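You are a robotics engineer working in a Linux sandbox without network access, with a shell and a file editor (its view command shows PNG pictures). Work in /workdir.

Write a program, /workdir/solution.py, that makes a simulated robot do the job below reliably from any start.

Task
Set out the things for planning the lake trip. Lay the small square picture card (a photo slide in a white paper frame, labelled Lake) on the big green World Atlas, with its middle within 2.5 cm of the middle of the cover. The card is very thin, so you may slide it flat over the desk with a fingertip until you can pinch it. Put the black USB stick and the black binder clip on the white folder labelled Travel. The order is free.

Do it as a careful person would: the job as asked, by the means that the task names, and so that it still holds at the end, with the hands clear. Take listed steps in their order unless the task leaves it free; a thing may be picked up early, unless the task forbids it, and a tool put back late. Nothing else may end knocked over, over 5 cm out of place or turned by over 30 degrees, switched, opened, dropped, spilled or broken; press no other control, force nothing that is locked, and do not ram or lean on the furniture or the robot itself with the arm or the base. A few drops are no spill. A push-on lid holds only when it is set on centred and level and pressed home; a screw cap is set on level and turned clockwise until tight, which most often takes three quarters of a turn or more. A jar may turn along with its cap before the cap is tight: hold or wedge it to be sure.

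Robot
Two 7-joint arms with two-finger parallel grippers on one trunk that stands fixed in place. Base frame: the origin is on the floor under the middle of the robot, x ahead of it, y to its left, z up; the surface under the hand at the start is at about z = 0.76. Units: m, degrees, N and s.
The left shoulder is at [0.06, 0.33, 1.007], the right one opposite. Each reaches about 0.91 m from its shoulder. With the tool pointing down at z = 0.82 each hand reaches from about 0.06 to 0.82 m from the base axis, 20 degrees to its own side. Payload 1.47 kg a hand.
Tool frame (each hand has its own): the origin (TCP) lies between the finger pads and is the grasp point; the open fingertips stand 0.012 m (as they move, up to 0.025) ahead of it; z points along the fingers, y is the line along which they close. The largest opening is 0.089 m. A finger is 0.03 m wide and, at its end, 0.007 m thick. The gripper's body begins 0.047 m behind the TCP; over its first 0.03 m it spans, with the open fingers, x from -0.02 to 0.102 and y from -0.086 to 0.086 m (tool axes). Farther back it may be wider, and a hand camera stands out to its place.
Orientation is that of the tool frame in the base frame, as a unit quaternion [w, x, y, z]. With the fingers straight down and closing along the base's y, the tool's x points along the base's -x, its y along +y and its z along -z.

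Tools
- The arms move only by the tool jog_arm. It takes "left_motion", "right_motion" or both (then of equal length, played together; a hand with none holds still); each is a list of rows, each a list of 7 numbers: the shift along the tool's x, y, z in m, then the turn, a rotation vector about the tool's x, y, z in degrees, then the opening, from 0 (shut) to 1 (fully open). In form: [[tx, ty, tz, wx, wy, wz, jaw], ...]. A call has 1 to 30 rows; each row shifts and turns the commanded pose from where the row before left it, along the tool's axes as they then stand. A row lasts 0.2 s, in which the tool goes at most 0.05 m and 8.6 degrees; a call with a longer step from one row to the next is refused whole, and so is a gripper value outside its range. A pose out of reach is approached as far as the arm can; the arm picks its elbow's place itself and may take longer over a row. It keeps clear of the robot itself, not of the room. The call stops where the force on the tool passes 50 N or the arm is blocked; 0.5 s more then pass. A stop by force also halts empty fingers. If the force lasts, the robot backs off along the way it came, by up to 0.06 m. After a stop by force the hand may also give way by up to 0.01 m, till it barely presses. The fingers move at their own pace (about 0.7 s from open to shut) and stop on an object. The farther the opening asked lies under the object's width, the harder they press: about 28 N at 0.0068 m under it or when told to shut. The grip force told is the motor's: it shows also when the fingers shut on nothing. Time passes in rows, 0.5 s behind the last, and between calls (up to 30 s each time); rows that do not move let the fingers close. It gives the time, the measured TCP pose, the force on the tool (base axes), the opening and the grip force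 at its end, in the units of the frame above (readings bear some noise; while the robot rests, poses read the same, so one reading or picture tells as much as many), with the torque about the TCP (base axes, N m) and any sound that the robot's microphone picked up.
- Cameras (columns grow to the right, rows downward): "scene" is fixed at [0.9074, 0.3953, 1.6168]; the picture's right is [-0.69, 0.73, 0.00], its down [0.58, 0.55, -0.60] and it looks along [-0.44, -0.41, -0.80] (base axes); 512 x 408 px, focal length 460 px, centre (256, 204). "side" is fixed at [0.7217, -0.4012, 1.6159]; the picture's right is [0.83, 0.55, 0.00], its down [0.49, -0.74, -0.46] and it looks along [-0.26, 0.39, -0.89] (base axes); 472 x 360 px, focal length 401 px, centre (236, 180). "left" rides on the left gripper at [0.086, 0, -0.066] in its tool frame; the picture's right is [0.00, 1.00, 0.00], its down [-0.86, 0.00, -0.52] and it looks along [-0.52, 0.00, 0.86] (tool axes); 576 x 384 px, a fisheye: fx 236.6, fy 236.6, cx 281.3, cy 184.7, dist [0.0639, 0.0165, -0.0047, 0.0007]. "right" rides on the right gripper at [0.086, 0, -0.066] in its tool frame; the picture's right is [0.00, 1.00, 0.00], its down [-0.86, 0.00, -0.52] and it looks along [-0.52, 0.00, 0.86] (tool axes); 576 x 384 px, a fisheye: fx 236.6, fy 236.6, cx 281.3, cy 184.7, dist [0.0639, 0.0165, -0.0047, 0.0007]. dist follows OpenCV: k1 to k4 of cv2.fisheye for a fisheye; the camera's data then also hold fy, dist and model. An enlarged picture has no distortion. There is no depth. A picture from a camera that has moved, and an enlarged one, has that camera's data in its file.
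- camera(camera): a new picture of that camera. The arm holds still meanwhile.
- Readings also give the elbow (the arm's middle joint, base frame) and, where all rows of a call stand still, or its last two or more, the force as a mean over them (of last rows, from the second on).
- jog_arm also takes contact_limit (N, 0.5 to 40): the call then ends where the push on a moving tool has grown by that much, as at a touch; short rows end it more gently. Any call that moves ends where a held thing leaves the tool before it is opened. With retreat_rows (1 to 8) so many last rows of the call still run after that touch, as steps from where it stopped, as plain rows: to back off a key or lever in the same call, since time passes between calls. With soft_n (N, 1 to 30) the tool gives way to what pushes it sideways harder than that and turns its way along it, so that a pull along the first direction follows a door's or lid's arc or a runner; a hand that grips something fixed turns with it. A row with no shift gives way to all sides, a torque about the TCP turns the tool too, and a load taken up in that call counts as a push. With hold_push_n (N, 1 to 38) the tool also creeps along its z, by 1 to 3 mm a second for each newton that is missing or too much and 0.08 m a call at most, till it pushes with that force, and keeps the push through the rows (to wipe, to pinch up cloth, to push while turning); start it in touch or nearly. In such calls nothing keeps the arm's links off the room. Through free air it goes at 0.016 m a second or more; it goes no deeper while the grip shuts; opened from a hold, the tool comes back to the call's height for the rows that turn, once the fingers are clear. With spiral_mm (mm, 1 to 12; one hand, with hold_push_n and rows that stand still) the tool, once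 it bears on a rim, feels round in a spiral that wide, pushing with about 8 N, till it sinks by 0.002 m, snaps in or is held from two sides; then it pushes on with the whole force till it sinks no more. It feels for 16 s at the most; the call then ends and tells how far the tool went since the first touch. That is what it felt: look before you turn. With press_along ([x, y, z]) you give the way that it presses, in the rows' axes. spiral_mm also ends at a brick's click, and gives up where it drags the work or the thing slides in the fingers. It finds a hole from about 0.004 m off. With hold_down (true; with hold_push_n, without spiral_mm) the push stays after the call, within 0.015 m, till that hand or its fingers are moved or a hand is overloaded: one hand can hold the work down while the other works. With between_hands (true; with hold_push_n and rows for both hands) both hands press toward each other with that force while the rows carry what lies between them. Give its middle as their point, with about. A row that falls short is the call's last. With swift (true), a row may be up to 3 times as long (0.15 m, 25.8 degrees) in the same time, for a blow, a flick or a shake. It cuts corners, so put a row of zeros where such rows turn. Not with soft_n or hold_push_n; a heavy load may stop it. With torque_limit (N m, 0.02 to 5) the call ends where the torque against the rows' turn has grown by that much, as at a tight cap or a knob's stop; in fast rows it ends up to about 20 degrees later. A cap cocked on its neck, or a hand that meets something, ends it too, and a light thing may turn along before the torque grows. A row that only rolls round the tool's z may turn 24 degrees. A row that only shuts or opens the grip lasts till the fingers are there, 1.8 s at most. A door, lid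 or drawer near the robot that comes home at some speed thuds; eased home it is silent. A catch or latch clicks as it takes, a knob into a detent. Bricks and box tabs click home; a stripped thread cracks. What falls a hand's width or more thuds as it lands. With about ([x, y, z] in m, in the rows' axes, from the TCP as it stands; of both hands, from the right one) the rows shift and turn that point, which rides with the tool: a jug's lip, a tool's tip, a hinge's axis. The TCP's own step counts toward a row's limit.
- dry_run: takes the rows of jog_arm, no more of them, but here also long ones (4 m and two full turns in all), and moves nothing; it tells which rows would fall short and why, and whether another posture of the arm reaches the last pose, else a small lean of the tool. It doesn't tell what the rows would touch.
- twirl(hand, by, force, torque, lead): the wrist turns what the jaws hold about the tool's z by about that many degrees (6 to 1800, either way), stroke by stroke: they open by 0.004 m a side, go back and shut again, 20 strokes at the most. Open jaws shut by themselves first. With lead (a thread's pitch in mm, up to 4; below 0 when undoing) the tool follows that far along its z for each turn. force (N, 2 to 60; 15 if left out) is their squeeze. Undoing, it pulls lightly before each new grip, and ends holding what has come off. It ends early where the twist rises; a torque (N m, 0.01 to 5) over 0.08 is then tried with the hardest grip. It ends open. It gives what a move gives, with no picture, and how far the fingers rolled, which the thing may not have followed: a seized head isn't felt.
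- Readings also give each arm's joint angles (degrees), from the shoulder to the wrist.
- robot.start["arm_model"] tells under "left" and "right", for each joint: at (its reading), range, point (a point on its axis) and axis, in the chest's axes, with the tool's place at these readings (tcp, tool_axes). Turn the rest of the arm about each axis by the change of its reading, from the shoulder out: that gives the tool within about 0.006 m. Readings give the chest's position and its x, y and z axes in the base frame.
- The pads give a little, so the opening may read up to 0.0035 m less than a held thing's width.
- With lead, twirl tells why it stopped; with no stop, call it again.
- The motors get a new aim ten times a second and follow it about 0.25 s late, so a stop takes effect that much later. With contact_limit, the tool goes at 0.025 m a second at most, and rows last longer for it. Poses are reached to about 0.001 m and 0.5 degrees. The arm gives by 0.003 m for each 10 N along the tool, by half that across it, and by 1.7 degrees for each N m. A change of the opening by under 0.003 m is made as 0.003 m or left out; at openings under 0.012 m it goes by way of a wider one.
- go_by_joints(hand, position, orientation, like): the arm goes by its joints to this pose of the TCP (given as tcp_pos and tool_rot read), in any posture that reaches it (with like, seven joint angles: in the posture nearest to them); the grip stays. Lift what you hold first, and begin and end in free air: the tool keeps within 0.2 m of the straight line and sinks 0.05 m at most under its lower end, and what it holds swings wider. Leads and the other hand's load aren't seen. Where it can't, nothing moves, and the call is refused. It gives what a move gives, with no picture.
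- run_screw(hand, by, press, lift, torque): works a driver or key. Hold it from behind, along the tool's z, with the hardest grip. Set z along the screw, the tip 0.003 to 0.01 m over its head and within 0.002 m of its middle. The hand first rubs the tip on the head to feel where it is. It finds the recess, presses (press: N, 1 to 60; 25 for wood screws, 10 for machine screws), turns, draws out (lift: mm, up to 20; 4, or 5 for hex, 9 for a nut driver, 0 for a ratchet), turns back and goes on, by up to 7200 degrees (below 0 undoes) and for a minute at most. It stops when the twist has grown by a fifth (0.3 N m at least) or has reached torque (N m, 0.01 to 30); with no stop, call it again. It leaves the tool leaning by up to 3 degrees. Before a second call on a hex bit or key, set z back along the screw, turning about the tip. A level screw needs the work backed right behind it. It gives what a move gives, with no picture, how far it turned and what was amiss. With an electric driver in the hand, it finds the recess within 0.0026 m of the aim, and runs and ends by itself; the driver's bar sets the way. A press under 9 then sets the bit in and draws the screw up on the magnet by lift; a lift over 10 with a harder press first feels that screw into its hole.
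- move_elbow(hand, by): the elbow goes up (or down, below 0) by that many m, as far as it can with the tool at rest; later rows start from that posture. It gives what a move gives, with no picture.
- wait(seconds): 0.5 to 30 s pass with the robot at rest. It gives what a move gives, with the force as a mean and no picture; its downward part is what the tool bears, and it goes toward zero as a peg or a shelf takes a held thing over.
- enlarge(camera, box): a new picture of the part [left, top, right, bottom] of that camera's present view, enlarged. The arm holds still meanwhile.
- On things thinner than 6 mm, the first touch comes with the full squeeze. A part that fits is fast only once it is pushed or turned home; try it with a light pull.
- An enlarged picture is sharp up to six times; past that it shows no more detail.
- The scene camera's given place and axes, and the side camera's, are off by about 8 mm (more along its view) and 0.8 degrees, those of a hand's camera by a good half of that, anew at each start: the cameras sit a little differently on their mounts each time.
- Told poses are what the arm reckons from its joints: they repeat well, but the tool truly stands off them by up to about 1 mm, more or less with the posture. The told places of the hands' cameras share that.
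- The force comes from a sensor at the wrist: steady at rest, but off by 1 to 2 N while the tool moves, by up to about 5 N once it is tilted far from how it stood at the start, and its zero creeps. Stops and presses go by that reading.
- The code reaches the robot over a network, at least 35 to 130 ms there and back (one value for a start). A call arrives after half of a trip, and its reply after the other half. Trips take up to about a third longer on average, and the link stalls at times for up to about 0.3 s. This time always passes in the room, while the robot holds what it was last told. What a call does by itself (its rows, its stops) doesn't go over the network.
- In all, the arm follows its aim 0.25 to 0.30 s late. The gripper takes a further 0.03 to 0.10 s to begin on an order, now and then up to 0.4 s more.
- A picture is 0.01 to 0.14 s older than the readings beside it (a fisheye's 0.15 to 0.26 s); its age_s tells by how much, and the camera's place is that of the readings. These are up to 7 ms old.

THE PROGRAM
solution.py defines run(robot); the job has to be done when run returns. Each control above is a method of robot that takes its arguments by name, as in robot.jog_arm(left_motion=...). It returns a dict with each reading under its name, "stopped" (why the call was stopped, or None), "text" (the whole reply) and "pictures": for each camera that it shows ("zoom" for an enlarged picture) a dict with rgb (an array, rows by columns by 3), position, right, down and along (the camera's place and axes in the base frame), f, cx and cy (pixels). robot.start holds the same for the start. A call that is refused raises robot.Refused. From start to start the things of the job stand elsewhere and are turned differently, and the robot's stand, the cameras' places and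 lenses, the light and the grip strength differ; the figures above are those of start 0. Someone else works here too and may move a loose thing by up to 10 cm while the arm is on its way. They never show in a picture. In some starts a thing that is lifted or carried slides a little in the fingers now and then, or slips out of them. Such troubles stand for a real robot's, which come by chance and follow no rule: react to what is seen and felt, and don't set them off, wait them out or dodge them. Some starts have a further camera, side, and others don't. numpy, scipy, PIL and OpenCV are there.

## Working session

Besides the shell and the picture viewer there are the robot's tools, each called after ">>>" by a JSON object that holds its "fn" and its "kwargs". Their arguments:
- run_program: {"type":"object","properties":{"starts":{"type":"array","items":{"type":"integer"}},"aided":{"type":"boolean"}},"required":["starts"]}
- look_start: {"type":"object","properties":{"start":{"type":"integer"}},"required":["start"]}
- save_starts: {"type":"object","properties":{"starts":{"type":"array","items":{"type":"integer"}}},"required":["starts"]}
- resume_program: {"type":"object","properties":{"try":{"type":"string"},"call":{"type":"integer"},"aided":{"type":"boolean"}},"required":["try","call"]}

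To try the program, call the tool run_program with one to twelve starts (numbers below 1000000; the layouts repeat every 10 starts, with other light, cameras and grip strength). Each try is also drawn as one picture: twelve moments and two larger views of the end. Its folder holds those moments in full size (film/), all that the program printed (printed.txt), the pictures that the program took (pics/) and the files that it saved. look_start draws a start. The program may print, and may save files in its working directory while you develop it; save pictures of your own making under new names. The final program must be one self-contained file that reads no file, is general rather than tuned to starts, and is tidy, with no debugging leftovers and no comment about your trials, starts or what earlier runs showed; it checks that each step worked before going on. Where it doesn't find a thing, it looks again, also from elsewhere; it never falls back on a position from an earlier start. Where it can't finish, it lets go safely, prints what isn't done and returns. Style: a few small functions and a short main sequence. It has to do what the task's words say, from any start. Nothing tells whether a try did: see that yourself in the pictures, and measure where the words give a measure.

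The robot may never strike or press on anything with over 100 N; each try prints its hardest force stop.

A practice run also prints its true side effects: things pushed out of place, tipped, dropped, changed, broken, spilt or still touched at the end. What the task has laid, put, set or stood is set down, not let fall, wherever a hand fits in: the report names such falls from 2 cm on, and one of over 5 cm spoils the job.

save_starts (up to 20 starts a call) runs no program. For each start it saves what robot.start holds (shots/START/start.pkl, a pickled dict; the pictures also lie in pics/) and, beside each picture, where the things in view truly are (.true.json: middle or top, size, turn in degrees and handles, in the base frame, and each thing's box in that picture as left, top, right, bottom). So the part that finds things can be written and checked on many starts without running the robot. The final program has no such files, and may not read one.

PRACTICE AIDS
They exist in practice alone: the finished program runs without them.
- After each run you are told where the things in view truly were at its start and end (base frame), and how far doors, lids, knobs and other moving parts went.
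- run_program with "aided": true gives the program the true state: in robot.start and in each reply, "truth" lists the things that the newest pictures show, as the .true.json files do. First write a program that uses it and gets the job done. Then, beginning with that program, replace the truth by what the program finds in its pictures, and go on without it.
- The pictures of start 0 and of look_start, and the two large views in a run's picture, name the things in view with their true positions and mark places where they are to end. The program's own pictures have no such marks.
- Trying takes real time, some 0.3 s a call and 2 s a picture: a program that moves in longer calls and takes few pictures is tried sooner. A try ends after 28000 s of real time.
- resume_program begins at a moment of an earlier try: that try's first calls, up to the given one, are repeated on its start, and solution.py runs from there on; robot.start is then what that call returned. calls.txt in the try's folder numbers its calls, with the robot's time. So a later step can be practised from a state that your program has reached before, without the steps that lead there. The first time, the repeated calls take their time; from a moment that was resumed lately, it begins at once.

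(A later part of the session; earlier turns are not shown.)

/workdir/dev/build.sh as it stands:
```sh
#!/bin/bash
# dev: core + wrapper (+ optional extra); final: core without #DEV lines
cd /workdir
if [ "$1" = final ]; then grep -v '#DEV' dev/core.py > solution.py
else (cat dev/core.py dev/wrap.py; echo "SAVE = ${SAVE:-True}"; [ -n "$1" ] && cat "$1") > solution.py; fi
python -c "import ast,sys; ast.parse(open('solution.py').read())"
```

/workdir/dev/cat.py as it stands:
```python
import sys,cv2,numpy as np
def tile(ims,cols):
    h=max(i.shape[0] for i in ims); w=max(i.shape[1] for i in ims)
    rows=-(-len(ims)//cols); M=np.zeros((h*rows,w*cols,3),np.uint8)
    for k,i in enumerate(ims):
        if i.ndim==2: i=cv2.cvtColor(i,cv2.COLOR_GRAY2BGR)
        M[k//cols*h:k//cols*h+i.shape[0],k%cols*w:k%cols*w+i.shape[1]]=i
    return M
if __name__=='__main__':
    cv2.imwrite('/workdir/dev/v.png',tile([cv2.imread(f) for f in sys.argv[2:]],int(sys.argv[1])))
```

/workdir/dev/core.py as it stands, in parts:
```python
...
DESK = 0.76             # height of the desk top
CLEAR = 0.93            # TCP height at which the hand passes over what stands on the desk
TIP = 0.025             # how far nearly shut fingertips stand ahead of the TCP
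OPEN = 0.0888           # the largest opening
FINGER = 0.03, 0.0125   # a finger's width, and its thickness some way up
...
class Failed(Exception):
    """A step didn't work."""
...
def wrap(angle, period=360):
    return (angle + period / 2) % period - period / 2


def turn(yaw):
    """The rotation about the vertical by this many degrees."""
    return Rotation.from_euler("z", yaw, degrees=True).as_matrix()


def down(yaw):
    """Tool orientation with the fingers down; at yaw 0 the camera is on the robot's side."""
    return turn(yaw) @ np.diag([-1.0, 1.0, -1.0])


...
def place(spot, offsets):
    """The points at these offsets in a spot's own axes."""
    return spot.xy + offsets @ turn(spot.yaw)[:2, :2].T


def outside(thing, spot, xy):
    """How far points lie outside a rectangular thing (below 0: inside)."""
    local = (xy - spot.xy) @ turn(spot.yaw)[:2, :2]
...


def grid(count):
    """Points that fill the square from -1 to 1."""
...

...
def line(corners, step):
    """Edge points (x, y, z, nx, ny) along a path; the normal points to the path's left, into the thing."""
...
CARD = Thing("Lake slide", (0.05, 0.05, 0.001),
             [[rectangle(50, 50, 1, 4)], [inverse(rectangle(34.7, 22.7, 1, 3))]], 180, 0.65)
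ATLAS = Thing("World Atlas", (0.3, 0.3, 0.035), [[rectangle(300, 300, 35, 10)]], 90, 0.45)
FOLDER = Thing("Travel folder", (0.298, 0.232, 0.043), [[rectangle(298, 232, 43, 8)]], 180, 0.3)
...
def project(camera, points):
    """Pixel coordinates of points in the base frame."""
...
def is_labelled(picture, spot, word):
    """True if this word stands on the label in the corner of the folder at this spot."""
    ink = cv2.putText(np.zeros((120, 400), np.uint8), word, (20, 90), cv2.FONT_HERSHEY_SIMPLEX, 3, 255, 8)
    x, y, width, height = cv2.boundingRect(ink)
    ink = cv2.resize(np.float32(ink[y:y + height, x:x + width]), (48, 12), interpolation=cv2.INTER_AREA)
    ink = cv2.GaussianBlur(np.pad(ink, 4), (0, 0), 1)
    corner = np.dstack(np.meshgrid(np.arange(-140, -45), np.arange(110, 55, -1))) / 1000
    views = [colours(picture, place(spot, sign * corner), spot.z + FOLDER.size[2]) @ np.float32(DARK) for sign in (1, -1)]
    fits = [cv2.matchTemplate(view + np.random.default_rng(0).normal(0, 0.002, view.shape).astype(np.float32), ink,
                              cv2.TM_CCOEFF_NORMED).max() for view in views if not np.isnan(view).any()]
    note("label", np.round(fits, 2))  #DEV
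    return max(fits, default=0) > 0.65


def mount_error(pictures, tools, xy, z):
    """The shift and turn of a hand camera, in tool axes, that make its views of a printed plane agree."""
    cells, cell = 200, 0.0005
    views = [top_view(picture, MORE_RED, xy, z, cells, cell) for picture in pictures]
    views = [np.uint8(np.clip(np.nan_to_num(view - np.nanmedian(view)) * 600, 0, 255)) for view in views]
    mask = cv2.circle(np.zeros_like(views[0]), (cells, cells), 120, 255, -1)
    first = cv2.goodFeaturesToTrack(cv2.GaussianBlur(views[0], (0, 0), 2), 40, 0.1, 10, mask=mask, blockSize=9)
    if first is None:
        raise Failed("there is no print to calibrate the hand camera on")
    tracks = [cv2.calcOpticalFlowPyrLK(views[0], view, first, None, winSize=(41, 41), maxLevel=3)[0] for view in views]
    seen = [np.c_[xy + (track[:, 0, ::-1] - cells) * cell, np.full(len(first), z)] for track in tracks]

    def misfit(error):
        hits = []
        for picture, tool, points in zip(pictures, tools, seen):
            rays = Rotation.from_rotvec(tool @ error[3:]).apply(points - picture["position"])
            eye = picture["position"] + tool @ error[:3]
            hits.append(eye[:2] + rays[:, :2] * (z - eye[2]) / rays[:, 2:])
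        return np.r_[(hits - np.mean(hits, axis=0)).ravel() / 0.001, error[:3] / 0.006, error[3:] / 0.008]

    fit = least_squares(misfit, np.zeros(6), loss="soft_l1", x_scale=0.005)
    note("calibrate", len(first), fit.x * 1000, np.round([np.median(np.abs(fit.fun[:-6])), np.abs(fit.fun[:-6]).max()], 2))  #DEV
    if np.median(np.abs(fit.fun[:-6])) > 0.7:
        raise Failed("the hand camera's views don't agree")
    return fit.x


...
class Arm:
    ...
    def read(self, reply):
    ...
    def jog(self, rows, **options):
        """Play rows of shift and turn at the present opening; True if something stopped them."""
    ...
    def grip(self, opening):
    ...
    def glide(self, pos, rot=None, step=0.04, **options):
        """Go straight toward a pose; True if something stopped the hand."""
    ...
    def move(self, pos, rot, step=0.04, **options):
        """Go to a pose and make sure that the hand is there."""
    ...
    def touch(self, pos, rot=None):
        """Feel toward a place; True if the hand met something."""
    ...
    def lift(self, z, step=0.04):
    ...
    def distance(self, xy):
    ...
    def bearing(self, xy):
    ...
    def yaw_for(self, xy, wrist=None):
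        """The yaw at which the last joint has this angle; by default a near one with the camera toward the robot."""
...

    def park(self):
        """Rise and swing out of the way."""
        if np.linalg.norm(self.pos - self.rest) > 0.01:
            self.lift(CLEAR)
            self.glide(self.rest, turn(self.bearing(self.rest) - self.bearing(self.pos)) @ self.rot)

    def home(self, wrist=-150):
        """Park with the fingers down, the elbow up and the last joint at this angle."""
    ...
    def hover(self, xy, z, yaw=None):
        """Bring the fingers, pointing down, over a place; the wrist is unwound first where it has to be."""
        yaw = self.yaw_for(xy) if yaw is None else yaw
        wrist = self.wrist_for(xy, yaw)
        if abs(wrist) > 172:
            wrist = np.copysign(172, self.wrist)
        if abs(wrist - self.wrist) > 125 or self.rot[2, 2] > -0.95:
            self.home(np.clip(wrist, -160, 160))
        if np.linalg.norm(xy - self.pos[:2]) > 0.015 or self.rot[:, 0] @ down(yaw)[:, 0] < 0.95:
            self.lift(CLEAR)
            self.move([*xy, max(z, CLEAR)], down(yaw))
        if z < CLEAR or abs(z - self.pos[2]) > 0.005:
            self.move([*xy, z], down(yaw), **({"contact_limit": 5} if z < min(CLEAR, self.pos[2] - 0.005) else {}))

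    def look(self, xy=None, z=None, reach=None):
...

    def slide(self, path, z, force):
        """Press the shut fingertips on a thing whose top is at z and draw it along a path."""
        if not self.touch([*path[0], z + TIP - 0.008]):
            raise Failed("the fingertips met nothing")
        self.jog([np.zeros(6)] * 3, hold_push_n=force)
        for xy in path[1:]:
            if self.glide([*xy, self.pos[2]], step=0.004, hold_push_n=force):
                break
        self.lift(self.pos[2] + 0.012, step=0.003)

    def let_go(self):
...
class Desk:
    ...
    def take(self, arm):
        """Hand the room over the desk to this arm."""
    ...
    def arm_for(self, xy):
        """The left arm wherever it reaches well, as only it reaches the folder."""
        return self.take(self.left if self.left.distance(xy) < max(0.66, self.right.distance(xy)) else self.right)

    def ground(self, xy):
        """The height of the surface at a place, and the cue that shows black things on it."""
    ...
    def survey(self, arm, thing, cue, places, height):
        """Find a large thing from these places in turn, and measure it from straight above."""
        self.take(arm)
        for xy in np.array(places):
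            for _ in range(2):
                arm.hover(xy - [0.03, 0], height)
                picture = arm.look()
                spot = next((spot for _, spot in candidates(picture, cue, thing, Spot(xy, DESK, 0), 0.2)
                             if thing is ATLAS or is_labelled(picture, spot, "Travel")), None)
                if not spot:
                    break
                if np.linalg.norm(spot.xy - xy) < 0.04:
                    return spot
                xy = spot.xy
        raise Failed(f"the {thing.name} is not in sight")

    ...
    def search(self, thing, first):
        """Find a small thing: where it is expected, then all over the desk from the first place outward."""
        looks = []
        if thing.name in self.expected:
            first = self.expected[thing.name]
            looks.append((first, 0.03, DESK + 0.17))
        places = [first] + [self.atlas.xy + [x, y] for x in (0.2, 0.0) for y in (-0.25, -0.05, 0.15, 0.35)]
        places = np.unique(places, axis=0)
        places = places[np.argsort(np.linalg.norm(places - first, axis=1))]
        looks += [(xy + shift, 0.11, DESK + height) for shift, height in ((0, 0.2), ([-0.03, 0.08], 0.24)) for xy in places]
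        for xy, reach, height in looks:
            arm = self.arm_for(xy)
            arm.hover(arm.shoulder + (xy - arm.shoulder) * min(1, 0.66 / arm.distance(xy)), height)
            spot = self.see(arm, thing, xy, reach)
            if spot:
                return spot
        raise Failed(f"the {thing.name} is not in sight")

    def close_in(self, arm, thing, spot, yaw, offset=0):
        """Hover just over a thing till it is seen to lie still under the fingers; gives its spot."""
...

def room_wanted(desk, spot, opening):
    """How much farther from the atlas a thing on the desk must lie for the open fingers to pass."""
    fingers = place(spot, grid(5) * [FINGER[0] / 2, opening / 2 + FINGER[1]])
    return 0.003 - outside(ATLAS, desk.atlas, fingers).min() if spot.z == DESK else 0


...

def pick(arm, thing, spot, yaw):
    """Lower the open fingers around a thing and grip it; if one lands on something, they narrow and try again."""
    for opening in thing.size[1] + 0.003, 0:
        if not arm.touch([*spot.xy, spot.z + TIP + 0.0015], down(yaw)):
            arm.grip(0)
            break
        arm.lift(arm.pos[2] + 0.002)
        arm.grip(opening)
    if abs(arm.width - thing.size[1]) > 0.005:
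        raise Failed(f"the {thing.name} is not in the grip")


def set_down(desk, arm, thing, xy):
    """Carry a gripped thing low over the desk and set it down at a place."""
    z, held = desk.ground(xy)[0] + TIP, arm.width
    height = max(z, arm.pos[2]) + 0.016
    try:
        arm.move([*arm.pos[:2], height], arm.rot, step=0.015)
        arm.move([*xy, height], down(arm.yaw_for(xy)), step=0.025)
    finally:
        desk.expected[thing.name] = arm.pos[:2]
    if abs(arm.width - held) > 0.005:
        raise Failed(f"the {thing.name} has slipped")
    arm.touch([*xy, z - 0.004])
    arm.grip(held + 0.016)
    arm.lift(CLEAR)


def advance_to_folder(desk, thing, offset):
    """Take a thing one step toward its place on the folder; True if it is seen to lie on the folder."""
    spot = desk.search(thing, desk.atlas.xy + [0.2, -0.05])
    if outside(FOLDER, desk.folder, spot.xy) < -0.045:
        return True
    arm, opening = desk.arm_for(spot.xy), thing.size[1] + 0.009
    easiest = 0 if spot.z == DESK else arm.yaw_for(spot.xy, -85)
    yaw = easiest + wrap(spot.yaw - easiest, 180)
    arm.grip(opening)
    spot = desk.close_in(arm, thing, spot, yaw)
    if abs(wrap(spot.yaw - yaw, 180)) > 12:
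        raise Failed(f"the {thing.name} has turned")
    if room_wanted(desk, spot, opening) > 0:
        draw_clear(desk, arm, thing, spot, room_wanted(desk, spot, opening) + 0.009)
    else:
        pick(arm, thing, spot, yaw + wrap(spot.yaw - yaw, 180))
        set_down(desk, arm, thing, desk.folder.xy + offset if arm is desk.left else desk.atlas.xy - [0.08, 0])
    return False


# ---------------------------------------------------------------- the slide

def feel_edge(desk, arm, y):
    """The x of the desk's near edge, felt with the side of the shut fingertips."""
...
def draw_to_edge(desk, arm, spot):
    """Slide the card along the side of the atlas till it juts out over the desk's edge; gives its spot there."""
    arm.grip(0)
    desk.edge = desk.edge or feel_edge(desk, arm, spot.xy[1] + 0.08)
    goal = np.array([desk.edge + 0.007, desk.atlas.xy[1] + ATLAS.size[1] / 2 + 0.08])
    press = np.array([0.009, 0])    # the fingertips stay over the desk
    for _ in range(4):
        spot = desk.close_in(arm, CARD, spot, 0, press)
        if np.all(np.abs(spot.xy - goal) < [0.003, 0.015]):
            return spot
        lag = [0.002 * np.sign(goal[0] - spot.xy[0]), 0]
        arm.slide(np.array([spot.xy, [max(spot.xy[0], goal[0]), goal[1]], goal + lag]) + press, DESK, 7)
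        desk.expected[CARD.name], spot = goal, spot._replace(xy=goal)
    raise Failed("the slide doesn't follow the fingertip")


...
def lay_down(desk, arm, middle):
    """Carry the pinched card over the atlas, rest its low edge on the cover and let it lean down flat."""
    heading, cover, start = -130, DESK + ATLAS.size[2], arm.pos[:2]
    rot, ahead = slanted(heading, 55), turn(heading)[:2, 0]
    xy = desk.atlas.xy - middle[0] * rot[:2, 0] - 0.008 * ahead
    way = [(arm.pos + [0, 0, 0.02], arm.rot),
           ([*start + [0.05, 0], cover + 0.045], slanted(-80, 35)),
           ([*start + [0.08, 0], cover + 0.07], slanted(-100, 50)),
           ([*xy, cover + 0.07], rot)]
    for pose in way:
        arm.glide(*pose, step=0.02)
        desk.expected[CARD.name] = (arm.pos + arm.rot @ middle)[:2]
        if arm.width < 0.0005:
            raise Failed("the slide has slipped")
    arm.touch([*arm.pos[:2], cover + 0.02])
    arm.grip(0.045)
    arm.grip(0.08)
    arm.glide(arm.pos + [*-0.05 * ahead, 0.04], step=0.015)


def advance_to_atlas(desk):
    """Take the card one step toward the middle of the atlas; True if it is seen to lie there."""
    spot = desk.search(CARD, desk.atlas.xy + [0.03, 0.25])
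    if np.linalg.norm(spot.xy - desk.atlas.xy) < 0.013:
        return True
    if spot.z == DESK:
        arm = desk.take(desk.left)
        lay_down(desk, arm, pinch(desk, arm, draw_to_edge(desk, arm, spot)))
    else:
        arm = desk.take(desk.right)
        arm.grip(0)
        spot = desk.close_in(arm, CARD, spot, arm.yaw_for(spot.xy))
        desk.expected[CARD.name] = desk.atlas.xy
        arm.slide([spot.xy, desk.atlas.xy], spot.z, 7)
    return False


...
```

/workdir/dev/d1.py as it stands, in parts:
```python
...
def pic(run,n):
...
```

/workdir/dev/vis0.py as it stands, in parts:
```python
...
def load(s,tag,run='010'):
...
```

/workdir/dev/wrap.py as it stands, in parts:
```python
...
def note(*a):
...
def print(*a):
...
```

```bash
cd /workdir/dev; sed -n '/find_folder/,/^66 t=/p' ../runs/013_start38/log.txt | head -0; grep -nE "LOC pic1[2-9]|PRINT" ../runs/013_start38/log.txt | cut -c1-140 | head -20; cat > f2.py <<'E'
from d1 import *
d,c=pic('013_start38',2); print(d['who'])
d2,c2=pic('013_start38',10); print(d2['who'])
ims=[]
for cc in (c,c2):
    st=np.arange(-500,500)*0.001; P=np.dstack(np.meshgrid(0.47+0.15+st[200:800],-0.22+0.1+st,indexing='ij'))
    uv=S.project(cc,np.dstack([P,np.full(P.shape[:2],0.76)])).astype(np.float32)
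    im=cv2.remap(cc['rgb'][...,::-1].copy(),uv,None,cv2.INTER_CUBIC); im=np.clip(im*1.5,0,255).astype(np.uint8)
    for x in (0.1,0.2,0.3): cv2.line(im,(0,int((x+.15)*1000)),(999,int((x+.15)*1000)),(0,255,255),1)
    for y in np.arange(-.3,.6,.1): cv2.line(im,(int((y+.4)*1000),0),(int((y+.4)*1000),599),(0,255,255),1)
    ims.append(im)
cv2.imwrite('v.png',tile(ims,1))
for t in d['truth']:
    if t['name'] in('monitor','balm jar','vitamin bottle','glasses case','stapled report','stapled manual','ink bottle'): print(t['name'],t['centre'],t['size'],t['yaw'],t['foot_top_z'])
E
python f2.py
```

```text
26:   LOC pic12 World Atlas score=0.79 xy=[ 0.4695 -0.222 ] z=0.760 yaw=-0 ERR=[-0.5 -2. ] -0
28:   LOC pic13 USB stick score=0.74 xy=[ 0.7108 -0.3406] z=0.760 yaw=282 ERR=[-0.7 -0.4] 0
30:   LOC pic13 binder clip score=0.43 xy=[ 0.7066 -0.3354] z=0.760 yaw=191 ERR=[  52.1 -109.7] 171
34:PRINT Trying again: the USB stick is no longer under the hand
37:   LOC pic15 USB stick (weak) score=0.31 xy=[ 0.7143 -0.3105] z=0.760 yaw=100 ERR=[ 10.8 -38.3] -2
39:   LOC pic16 USB stick score=0.76 xy=[ 0.7034 -0.2731] z=0.760 yaw=283 ERR=[-0.1 -0.9] 1
41:   LOC pic16 binder clip score=0.43 xy=[ 0.6999 -0.2689] z=0.760 yaw=13 ERR=[ 45.5 -43.2] -7
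45:   LOC pic17 USB stick score=0.77 xy=[ 0.7038 -0.272 ] z=0.760 yaw=282 ERR=[0.3 0.2] 0
47:   LOC pic17 binder clip score=0.43 xy=[ 0.702  -0.2661] z=0.760 yaw=192 ERR=[ 47.6 -40.4] 172
57:   LOC pic18 USB stick score=0.79 xy=[ 0.3902 -0.2219] z=0.795 yaw=348 ERR=[-1.  -0.4] 0
59:   LOC pic18 binder clip score=0.43 xy=[ 0.385  -0.2198] z=0.795 yaw=78 ERR=[-269.5    5.8] 58
62:   LOC pic19 USB stick score=0.77 xy=[ 0.3891 -0.2215] z=0.795 yaw=348 ERR=[-2. -0.] 0
64:   LOC pic19 binder clip score=0.43 xy=[ 0.3836 -0.2208] z=0.795 yaw=260 ERR=[-270.9    4.8] -120
181:PRINT Done.
look<survey<find_atlas
look<survey<find_folder
stapled report [0.65, 0.22, 0.773] [0.216, 0.279, 0.008] -70.0 [0.769, 0.777]
monitor [0.85, -0.315, 0.975] [0.51, 0.2, 0.43] -88.0 [0.76, 1.19]
balm jar [0.69, -0.13, 0.781] [0.04, 0.04, 0.043] -90.0 [0.76, 0.803]
stapled report [0.69, 0.22, 0.79] [0.216, 0.279, 0.008] -30.0 [0.786, 0.794]
vitamin bottle [0.725, -0.07, 0.804] [0.048, 0.048, 0.088] -90.0 [0.76, 0.848]
```

View /workdir/dev/v.png

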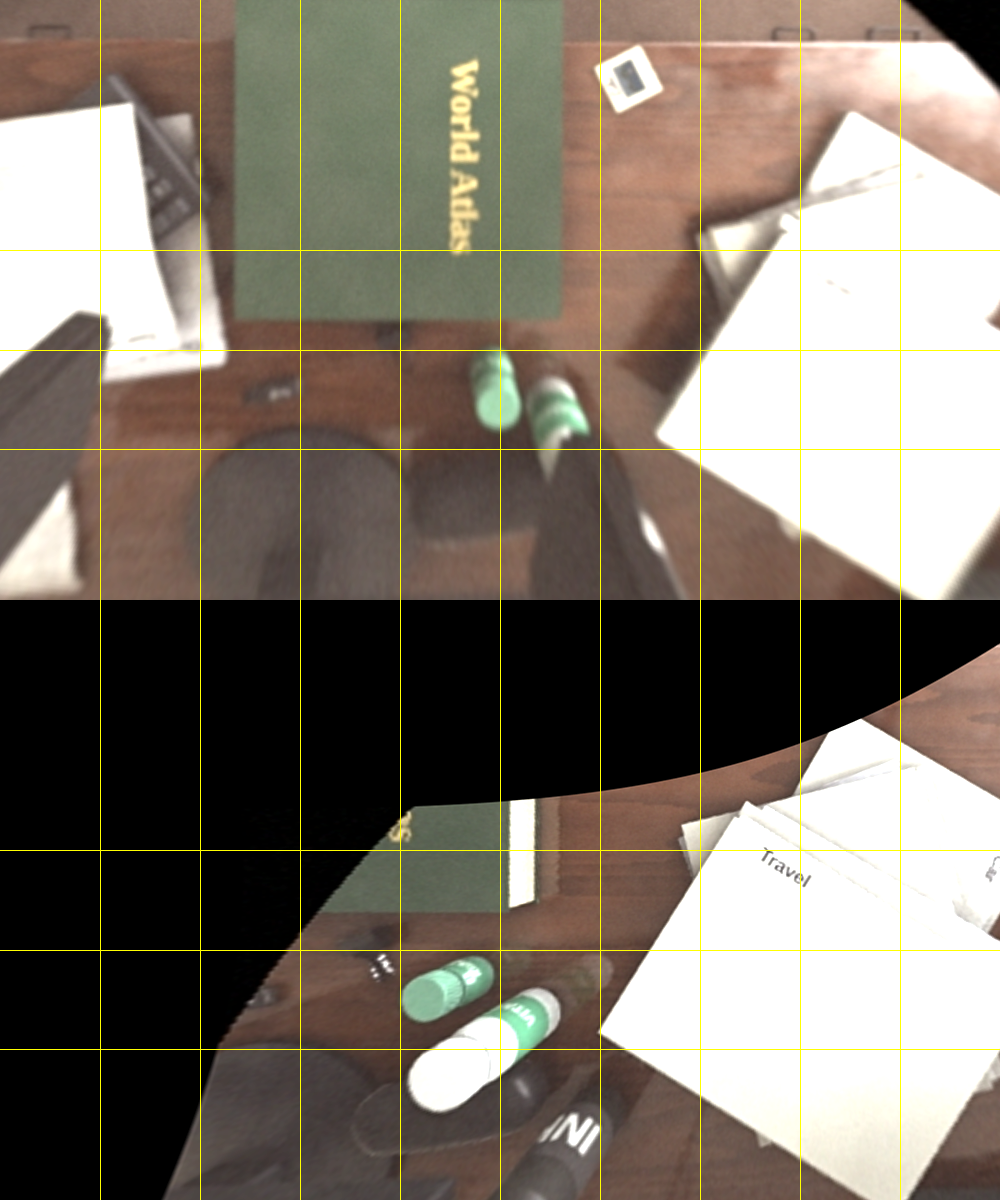

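```bash
cd /workdir; cp dev/core.py dev/core_v2.py; python - <<'E'
import re
p='dev/core.py'; s=open(p).read()
def rep(a,b):
    global s
    assert s.count(a)==1,(s.count(a),a); s=s.replace(a,b)
rep('''    fits = [cv2.matchTemplate(view + np.random.default_rng(0).normal(0, 0.002, view.shape).astype(np.float32), ink,
                              cv2.TM_CCOEFF_NORMED).max() for view in views if not np.isnan(view).any()]
''','''    grain = np.random.default_rng(0).normal(0, 0.002, views[0].shape).astype(np.float32)   # blank paper fits nothing
    fits = [cv2.matchTemplate(np.nan_to_num(view, nan=-1.6) + grain, ink, cv2.TM_CCOEFF_NORMED).max() for view in views]
''')
rep("max(fits, default=0) > 0.65","max(fits) > 0.65")
rep('''def mount_error(''','''def track(first, view, points):
    """Where points of the first view lie in another one, which differs by little more than a shift."""
    shift = np.float32(cv2.minMaxLoc(cv2.matchTemplate(view, first[80:-80, 80:-80], cv2.TM_CCOEFF_NORMED))[3]) - 80
    return cv2.calcOpticalFlowPyrLK(first, view, points, points + shift, winSize=(41, 41), maxLevel=1,
                                    flags=cv2.OPTFLOW_USE_INITIAL_FLOW)[0][:, 0, ::-1]


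def mount_error(''')
rep('''    first = cv2.goodFeaturesToTrack(cv2.GaussianBlur(views[0], (0, 0), 2), 40, 0.1, 10, mask=mask, blockSize=9)
    if first is None:
        raise Failed("there is no print to calibrate the hand camera on")
    tracks = [cv2.calcOpticalFlowPyrLK(views[0], view, first, None, winSize=(41, 41), maxLevel=3)[0] for view in views]
    seen = [np.c_[xy + (track[:, 0, ::-1] - cells) * cell, np.full(len(first), z)] for track in tracks]
''','''    corners = cv2.goodFeaturesToTrack(cv2.GaussianBlur(views[0], (0, 0), 2), 40, 0.1, 10, mask=mask, blockSize=9)
    if corners is None:
        raise Failed("there is no print to calibrate the hand camera on")
    seen = [np.c_[xy + (track(views[0], view, corners) - cells) * cell, np.full(len(corners), z)] for view in views]
''')
rep('note("calibrate", len(first)','note("calibrate", len(corners)')
rep('''    def park(self):''','''    def pose(self, xy, z, yaw):
        """The pose at this height with the fingers pointing down at a place; they lean outward to a far one."""
        lean = 4 * np.clip(self.distance(xy) - EASY_REACH, 0, 0.1)
        rot = Rotation.from_rotvec(-lean * turn(self.bearing(xy))[:, 1]).as_matrix() @ down(yaw)
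        return np.array([*xy - TIP * rot[:2, 2], z + lean * FINGER[0] / 2]), rot

    def park(self):''')
rep('''OPEN = 0.0888 ''','''EASY_REACH = 0.66       # how far from its shoulder an upright hand reaches well
OPEN = 0.0888 ''')
rep('''        if abs(wrist - self.wrist) > 125 or self.rot[2, 2] > -0.95:
            self.home(np.clip(wrist, -160, 160))
        if np.linalg.norm(xy - self.pos[:2]) > 0.015 or self.rot[:, 0] @ down(yaw)[:, 0] < 0.95:
            self.lift(CLEAR)
            self.move([*xy, max(z, CLEAR)], down(yaw))
        if z < CLEAR or abs(z - self.pos[2]) > 0.005:
            self.move([*xy, z], down(yaw), **({"contact_limit": 5} if z < min(CLEAR, self.pos[2] - 0.005) else {}))
''','''        if abs(wrist - self.wrist) > 125 or self.rot[2, 2] > -0.9:
            self.home(np.clip(wrist, -160, 160))
        pos, rot = self.pose(xy, z, yaw)
        if np.linalg.norm((pos - self.pos)[:2]) > 0.015 or self.rot[:, 0] @ rot[:, 0] < 0.95:
            self.lift(CLEAR)
            self.move(*self.pose(xy, max(z, CLEAR), yaw))
        if z < CLEAR or abs(pos[2] - self.pos[2]) > 0.005:
            self.move(pos, rot, **({"contact_limit": 5} if pos[2] < min(CLEAR, self.pos[2] - 0.005) else {}))
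''')
rep('''    def slide(self, path, z, force):
        """Press the shut fingertips on a thing whose top is at z and draw it along a path."""
        if not self.touch([*path[0], z + TIP - 0.008]):
            raise Failed("the fingertips met nothing")
        self.jog([np.zeros(6)] * 3, hold_push_n=force)
        for xy in path[1:]:
            if self.glide([*xy, self.pos[2]], step=0.004, hold_push_n=force):
                break
        self.lift(self.pos[2] + 0.012, step=0.003)
''','''    def slide(self, start, end, z):
        """Press the shut fingertips on a thing whose top is at z and draw it from one place to another."""
        lead = TIP * self.rot[:2, 2]
        if not self.touch([*start - lead, z + TIP - 0.008]):
            raise Failed("the fingertips met nothing")
        self.jog([np.zeros(6)] * 3, hold_push_n=7)
        self.glide([*end - lead, self.pos[2]], step=0.004, hold_push_n=7)
        self.lift(self.pos[2] + 0.012, step=0.003)
''')
rep('''        return self.take(self.left if self.left.distance(xy) < max(0.66, self.right.distance(xy)) else self.right)''',
'''        nearer = self.left.distance(xy) < max(EASY_REACH, self.right.distance(xy))
        return self.take(self.left if nearer else self.right)''')
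rep('''                arm.hover(xy - [0.03, 0], height)
''','''                yaw = arm.yaw_for(xy)
                arm.hover(xy - 0.06 * turn(yaw)[:2, 0], height, yaw)
''')
rep('''            arm.hover(arm.shoulder + (xy - arm.shoulder) * min(1, 0.66 / arm.distance(xy)), height)
''','''            arm.hover(xy, height)
''')
a=s.index('def room_wanted'); b=s.index('def pick(')
s=s[:a]+'''def way_clear(desk, spot, opening):
    """The shift that a thing on the desk needs for the open fingers to pass the atlas and the folder, or None."""
    fingers, steps = place(spot, grid(5) * [FINGER[0] / 2, opening / 2 + FINGER[1]]), np.eye(2) * 0.001
    for large, its_spot in (ATLAS, desk.atlas), (FOLDER, desk.folder):
        room = outside(large, its_spot, fingers).min()
        if spot.z == DESK and room < 0.003:
            away = outside(large, its_spot, spot.xy + steps) - outside(large, its_spot, spot.xy - steps)
            return away / np.linalg.norm(away) * (0.012 - room)


'''+s[b:]
rep("arm.touch([*spot.xy, spot.z + TIP + 0.0015], down(yaw))","arm.touch(*arm.pose(spot.xy, spot.z + TIP + 0.0015, yaw))")
rep('''def set_down(desk, arm, thing, xy):
    """Carry a gripped thing low over the desk and set it down at a place."""
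    z, held = desk.ground(xy)[0] + TIP, arm.width
''','''def set_down(desk, arm, thing, way):
    """Carry a gripped thing low over the desk and set it down where the way ends."""
    z, held = desk.ground(way[-1])[0] + TIP, arm.width
''')
rep('''        arm.move([*xy, height], down(arm.yaw_for(xy)), step=0.025)
''','''        for xy in way:
            arm.move(*arm.pose(xy, height, arm.yaw_for(xy)), step=0.025)
''')
rep("    arm.touch([*xy, z - 0.004])\n","    arm.touch([*arm.pos[:2], z - 0.004])\n")
a=s.index('    if room_wanted(desk, spot, opening) > 0'); b=s.index('# ---------------------------------------------------------------- the slide')
s=s[:a]+'''    shift = way_clear(desk, spot, opening)
    if shift is not None:
        desk.expected[thing.name] = spot.xy + shift
        arm.grip(0)
        arm.slide(spot.xy, spot.xy + shift, spot.z + thing.size[2])
        return False
    pick(arm, thing, spot, yaw + wrap(spot.yaw - yaw, 180))
    if arm is desk.right:
        set_down(desk, arm, thing, [desk.atlas.xy - [0.08, 0]])
    else:
        corner = [desk.atlas.xy + [0.11, 0.13]] if outside(ATLAS, desk.atlas, spot.xy) < 0 else []
        set_down(desk, arm, thing, corner + [desk.folder.xy + offset])
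    return False


'''+s[b:]
a=s.index('    desk.edge = desk.edge or feel_edge'); b=s.index('    raise Failed("the slide doesn')
s=s[:a]+'''    lane = desk.atlas.xy[1] + ATLAS.size[1] / 2 + 0.08
    desk.edge = desk.edge or feel_edge(desk, arm, spot.xy[1] + 0.08 if spot.xy[1] < lane + 0.07 else lane)
    goal, farthest = np.array([desk.edge + 0.007, lane]), desk.atlas.xy[0] + ATLAS.size[0] / 2 + 0.025
    press = np.array([0.009, 0])    # the fingertips stay over the desk
    for _ in range(5):
        spot = desk.close_in(arm, CARD, spot, 0, press)
        if np.all(np.abs(spot.xy - goal) < [0.003, 0.015]):
            return spot
        in_lane = abs(spot.xy[1] - lane) < 0.025 and spot.xy[0] < farthest + 0.01
        end = goal if in_lane else np.array([np.clip(spot.xy[0], goal[0] + 0.015, farthest), lane])
        arm.slide(spot.xy + press, end + press + 0.02 * (end - spot.xy), DESK)  # the card lags a little
        desk.expected[CARD.name], spot = end, spot._replace(xy=end)
'''+s[b:]
rep("0.008 * ahead","0.003 * ahead")
rep("way = [(arm.pos + [0, 0, 0.02], arm.rot),","way = [(arm.pos + [0.008, 0, 0.018], arm.rot),")
rep("< 0.013:","< 0.015:")
rep("arm.slide([spot.xy, desk.atlas.xy], spot.z, 7)","arm.slide(spot.xy, desk.atlas.xy, spot.z)")
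open(p,'w').write(s)
E
cd dev; cat > f3.py <<'E'
from d1 import *
import glob
from scipy.spatial.transform import Rotation as R
S.note=lambda *a:print('  ',*a)
for run in sorted(glob.glob('/workdir/runs/013_*')):
    print(run); ds=[pickle.load(open(f,'rb')) for f in sorted(glob.glob(run+'/p0[0-4]*.pkl'))]
    cal=[d for d in ds if 'calibrate' in d['who']][:6]
    for i in (0,3):
        h=cal[i]['call']['camera']; xy=np.array(cal[i][h+'_tcp_pos'][:2])
        S.mount_error([d['pictures']['zoom'] for d in cal[i:i+3]],[R.from_quat(np.roll(d[h+'_tool_rot'],-1)).as_matrix() for d in cal[i:i+3]],xy,0.795)
E
python f3.py; cd ..; dev/build.sh
```

```text
/workdir/runs/013_start31
   calibrate 31 [ 0.7122 -0.1016 -1.9158  1.0702  0.8751 -0.0198] [0.02 0.11]
   calibrate 27 [ 3.9134  1.2945 -8.9997  5.0339  5.7999 -0.3266] [0.05 0.15]
/workdir/runs/013_start32
   calibrate 29 [ 3.3852 -1.8104 -0.4637 -4.4916  2.6758  0.2815] [0.02 0.12]
   calibrate 32 [-4.3928  0.8368  5.7334  3.6991 -1.6336 -0.0925] [0.04 0.22]
/workdir/runs/013_start34
   calibrate 30 [-1.0298  0.286   5.3262  8.208  -5.127   0.0441] [0.03 0.18]
   calibrate 30 [-0.9334 -3.5331  2.4074  1.476  -1.1467  0.5336] [0.03 0.13]
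/workdir/runs/013_start36
   calibrate 29 [-4.7825  4.4561 -2.6117 -0.6356 -0.7002 -0.5717] [0.03 0.13]
   calibrate 30 [-4.6693  3.6236  0.6062 -4.5997 -4.9171 -0.4768] [0.02 0.16]
/workdir/runs/013_start38
   calibrate 29 [-2.6483 -0.5305 -0.3183 -0.3996 -2.5415  0.081 ] [0.02 0.11]
   calibrate 30 [ 0.5035 -0.3418  9.1223 -6.4785 -1.6062  0.0823] [0.03 0.17]
```

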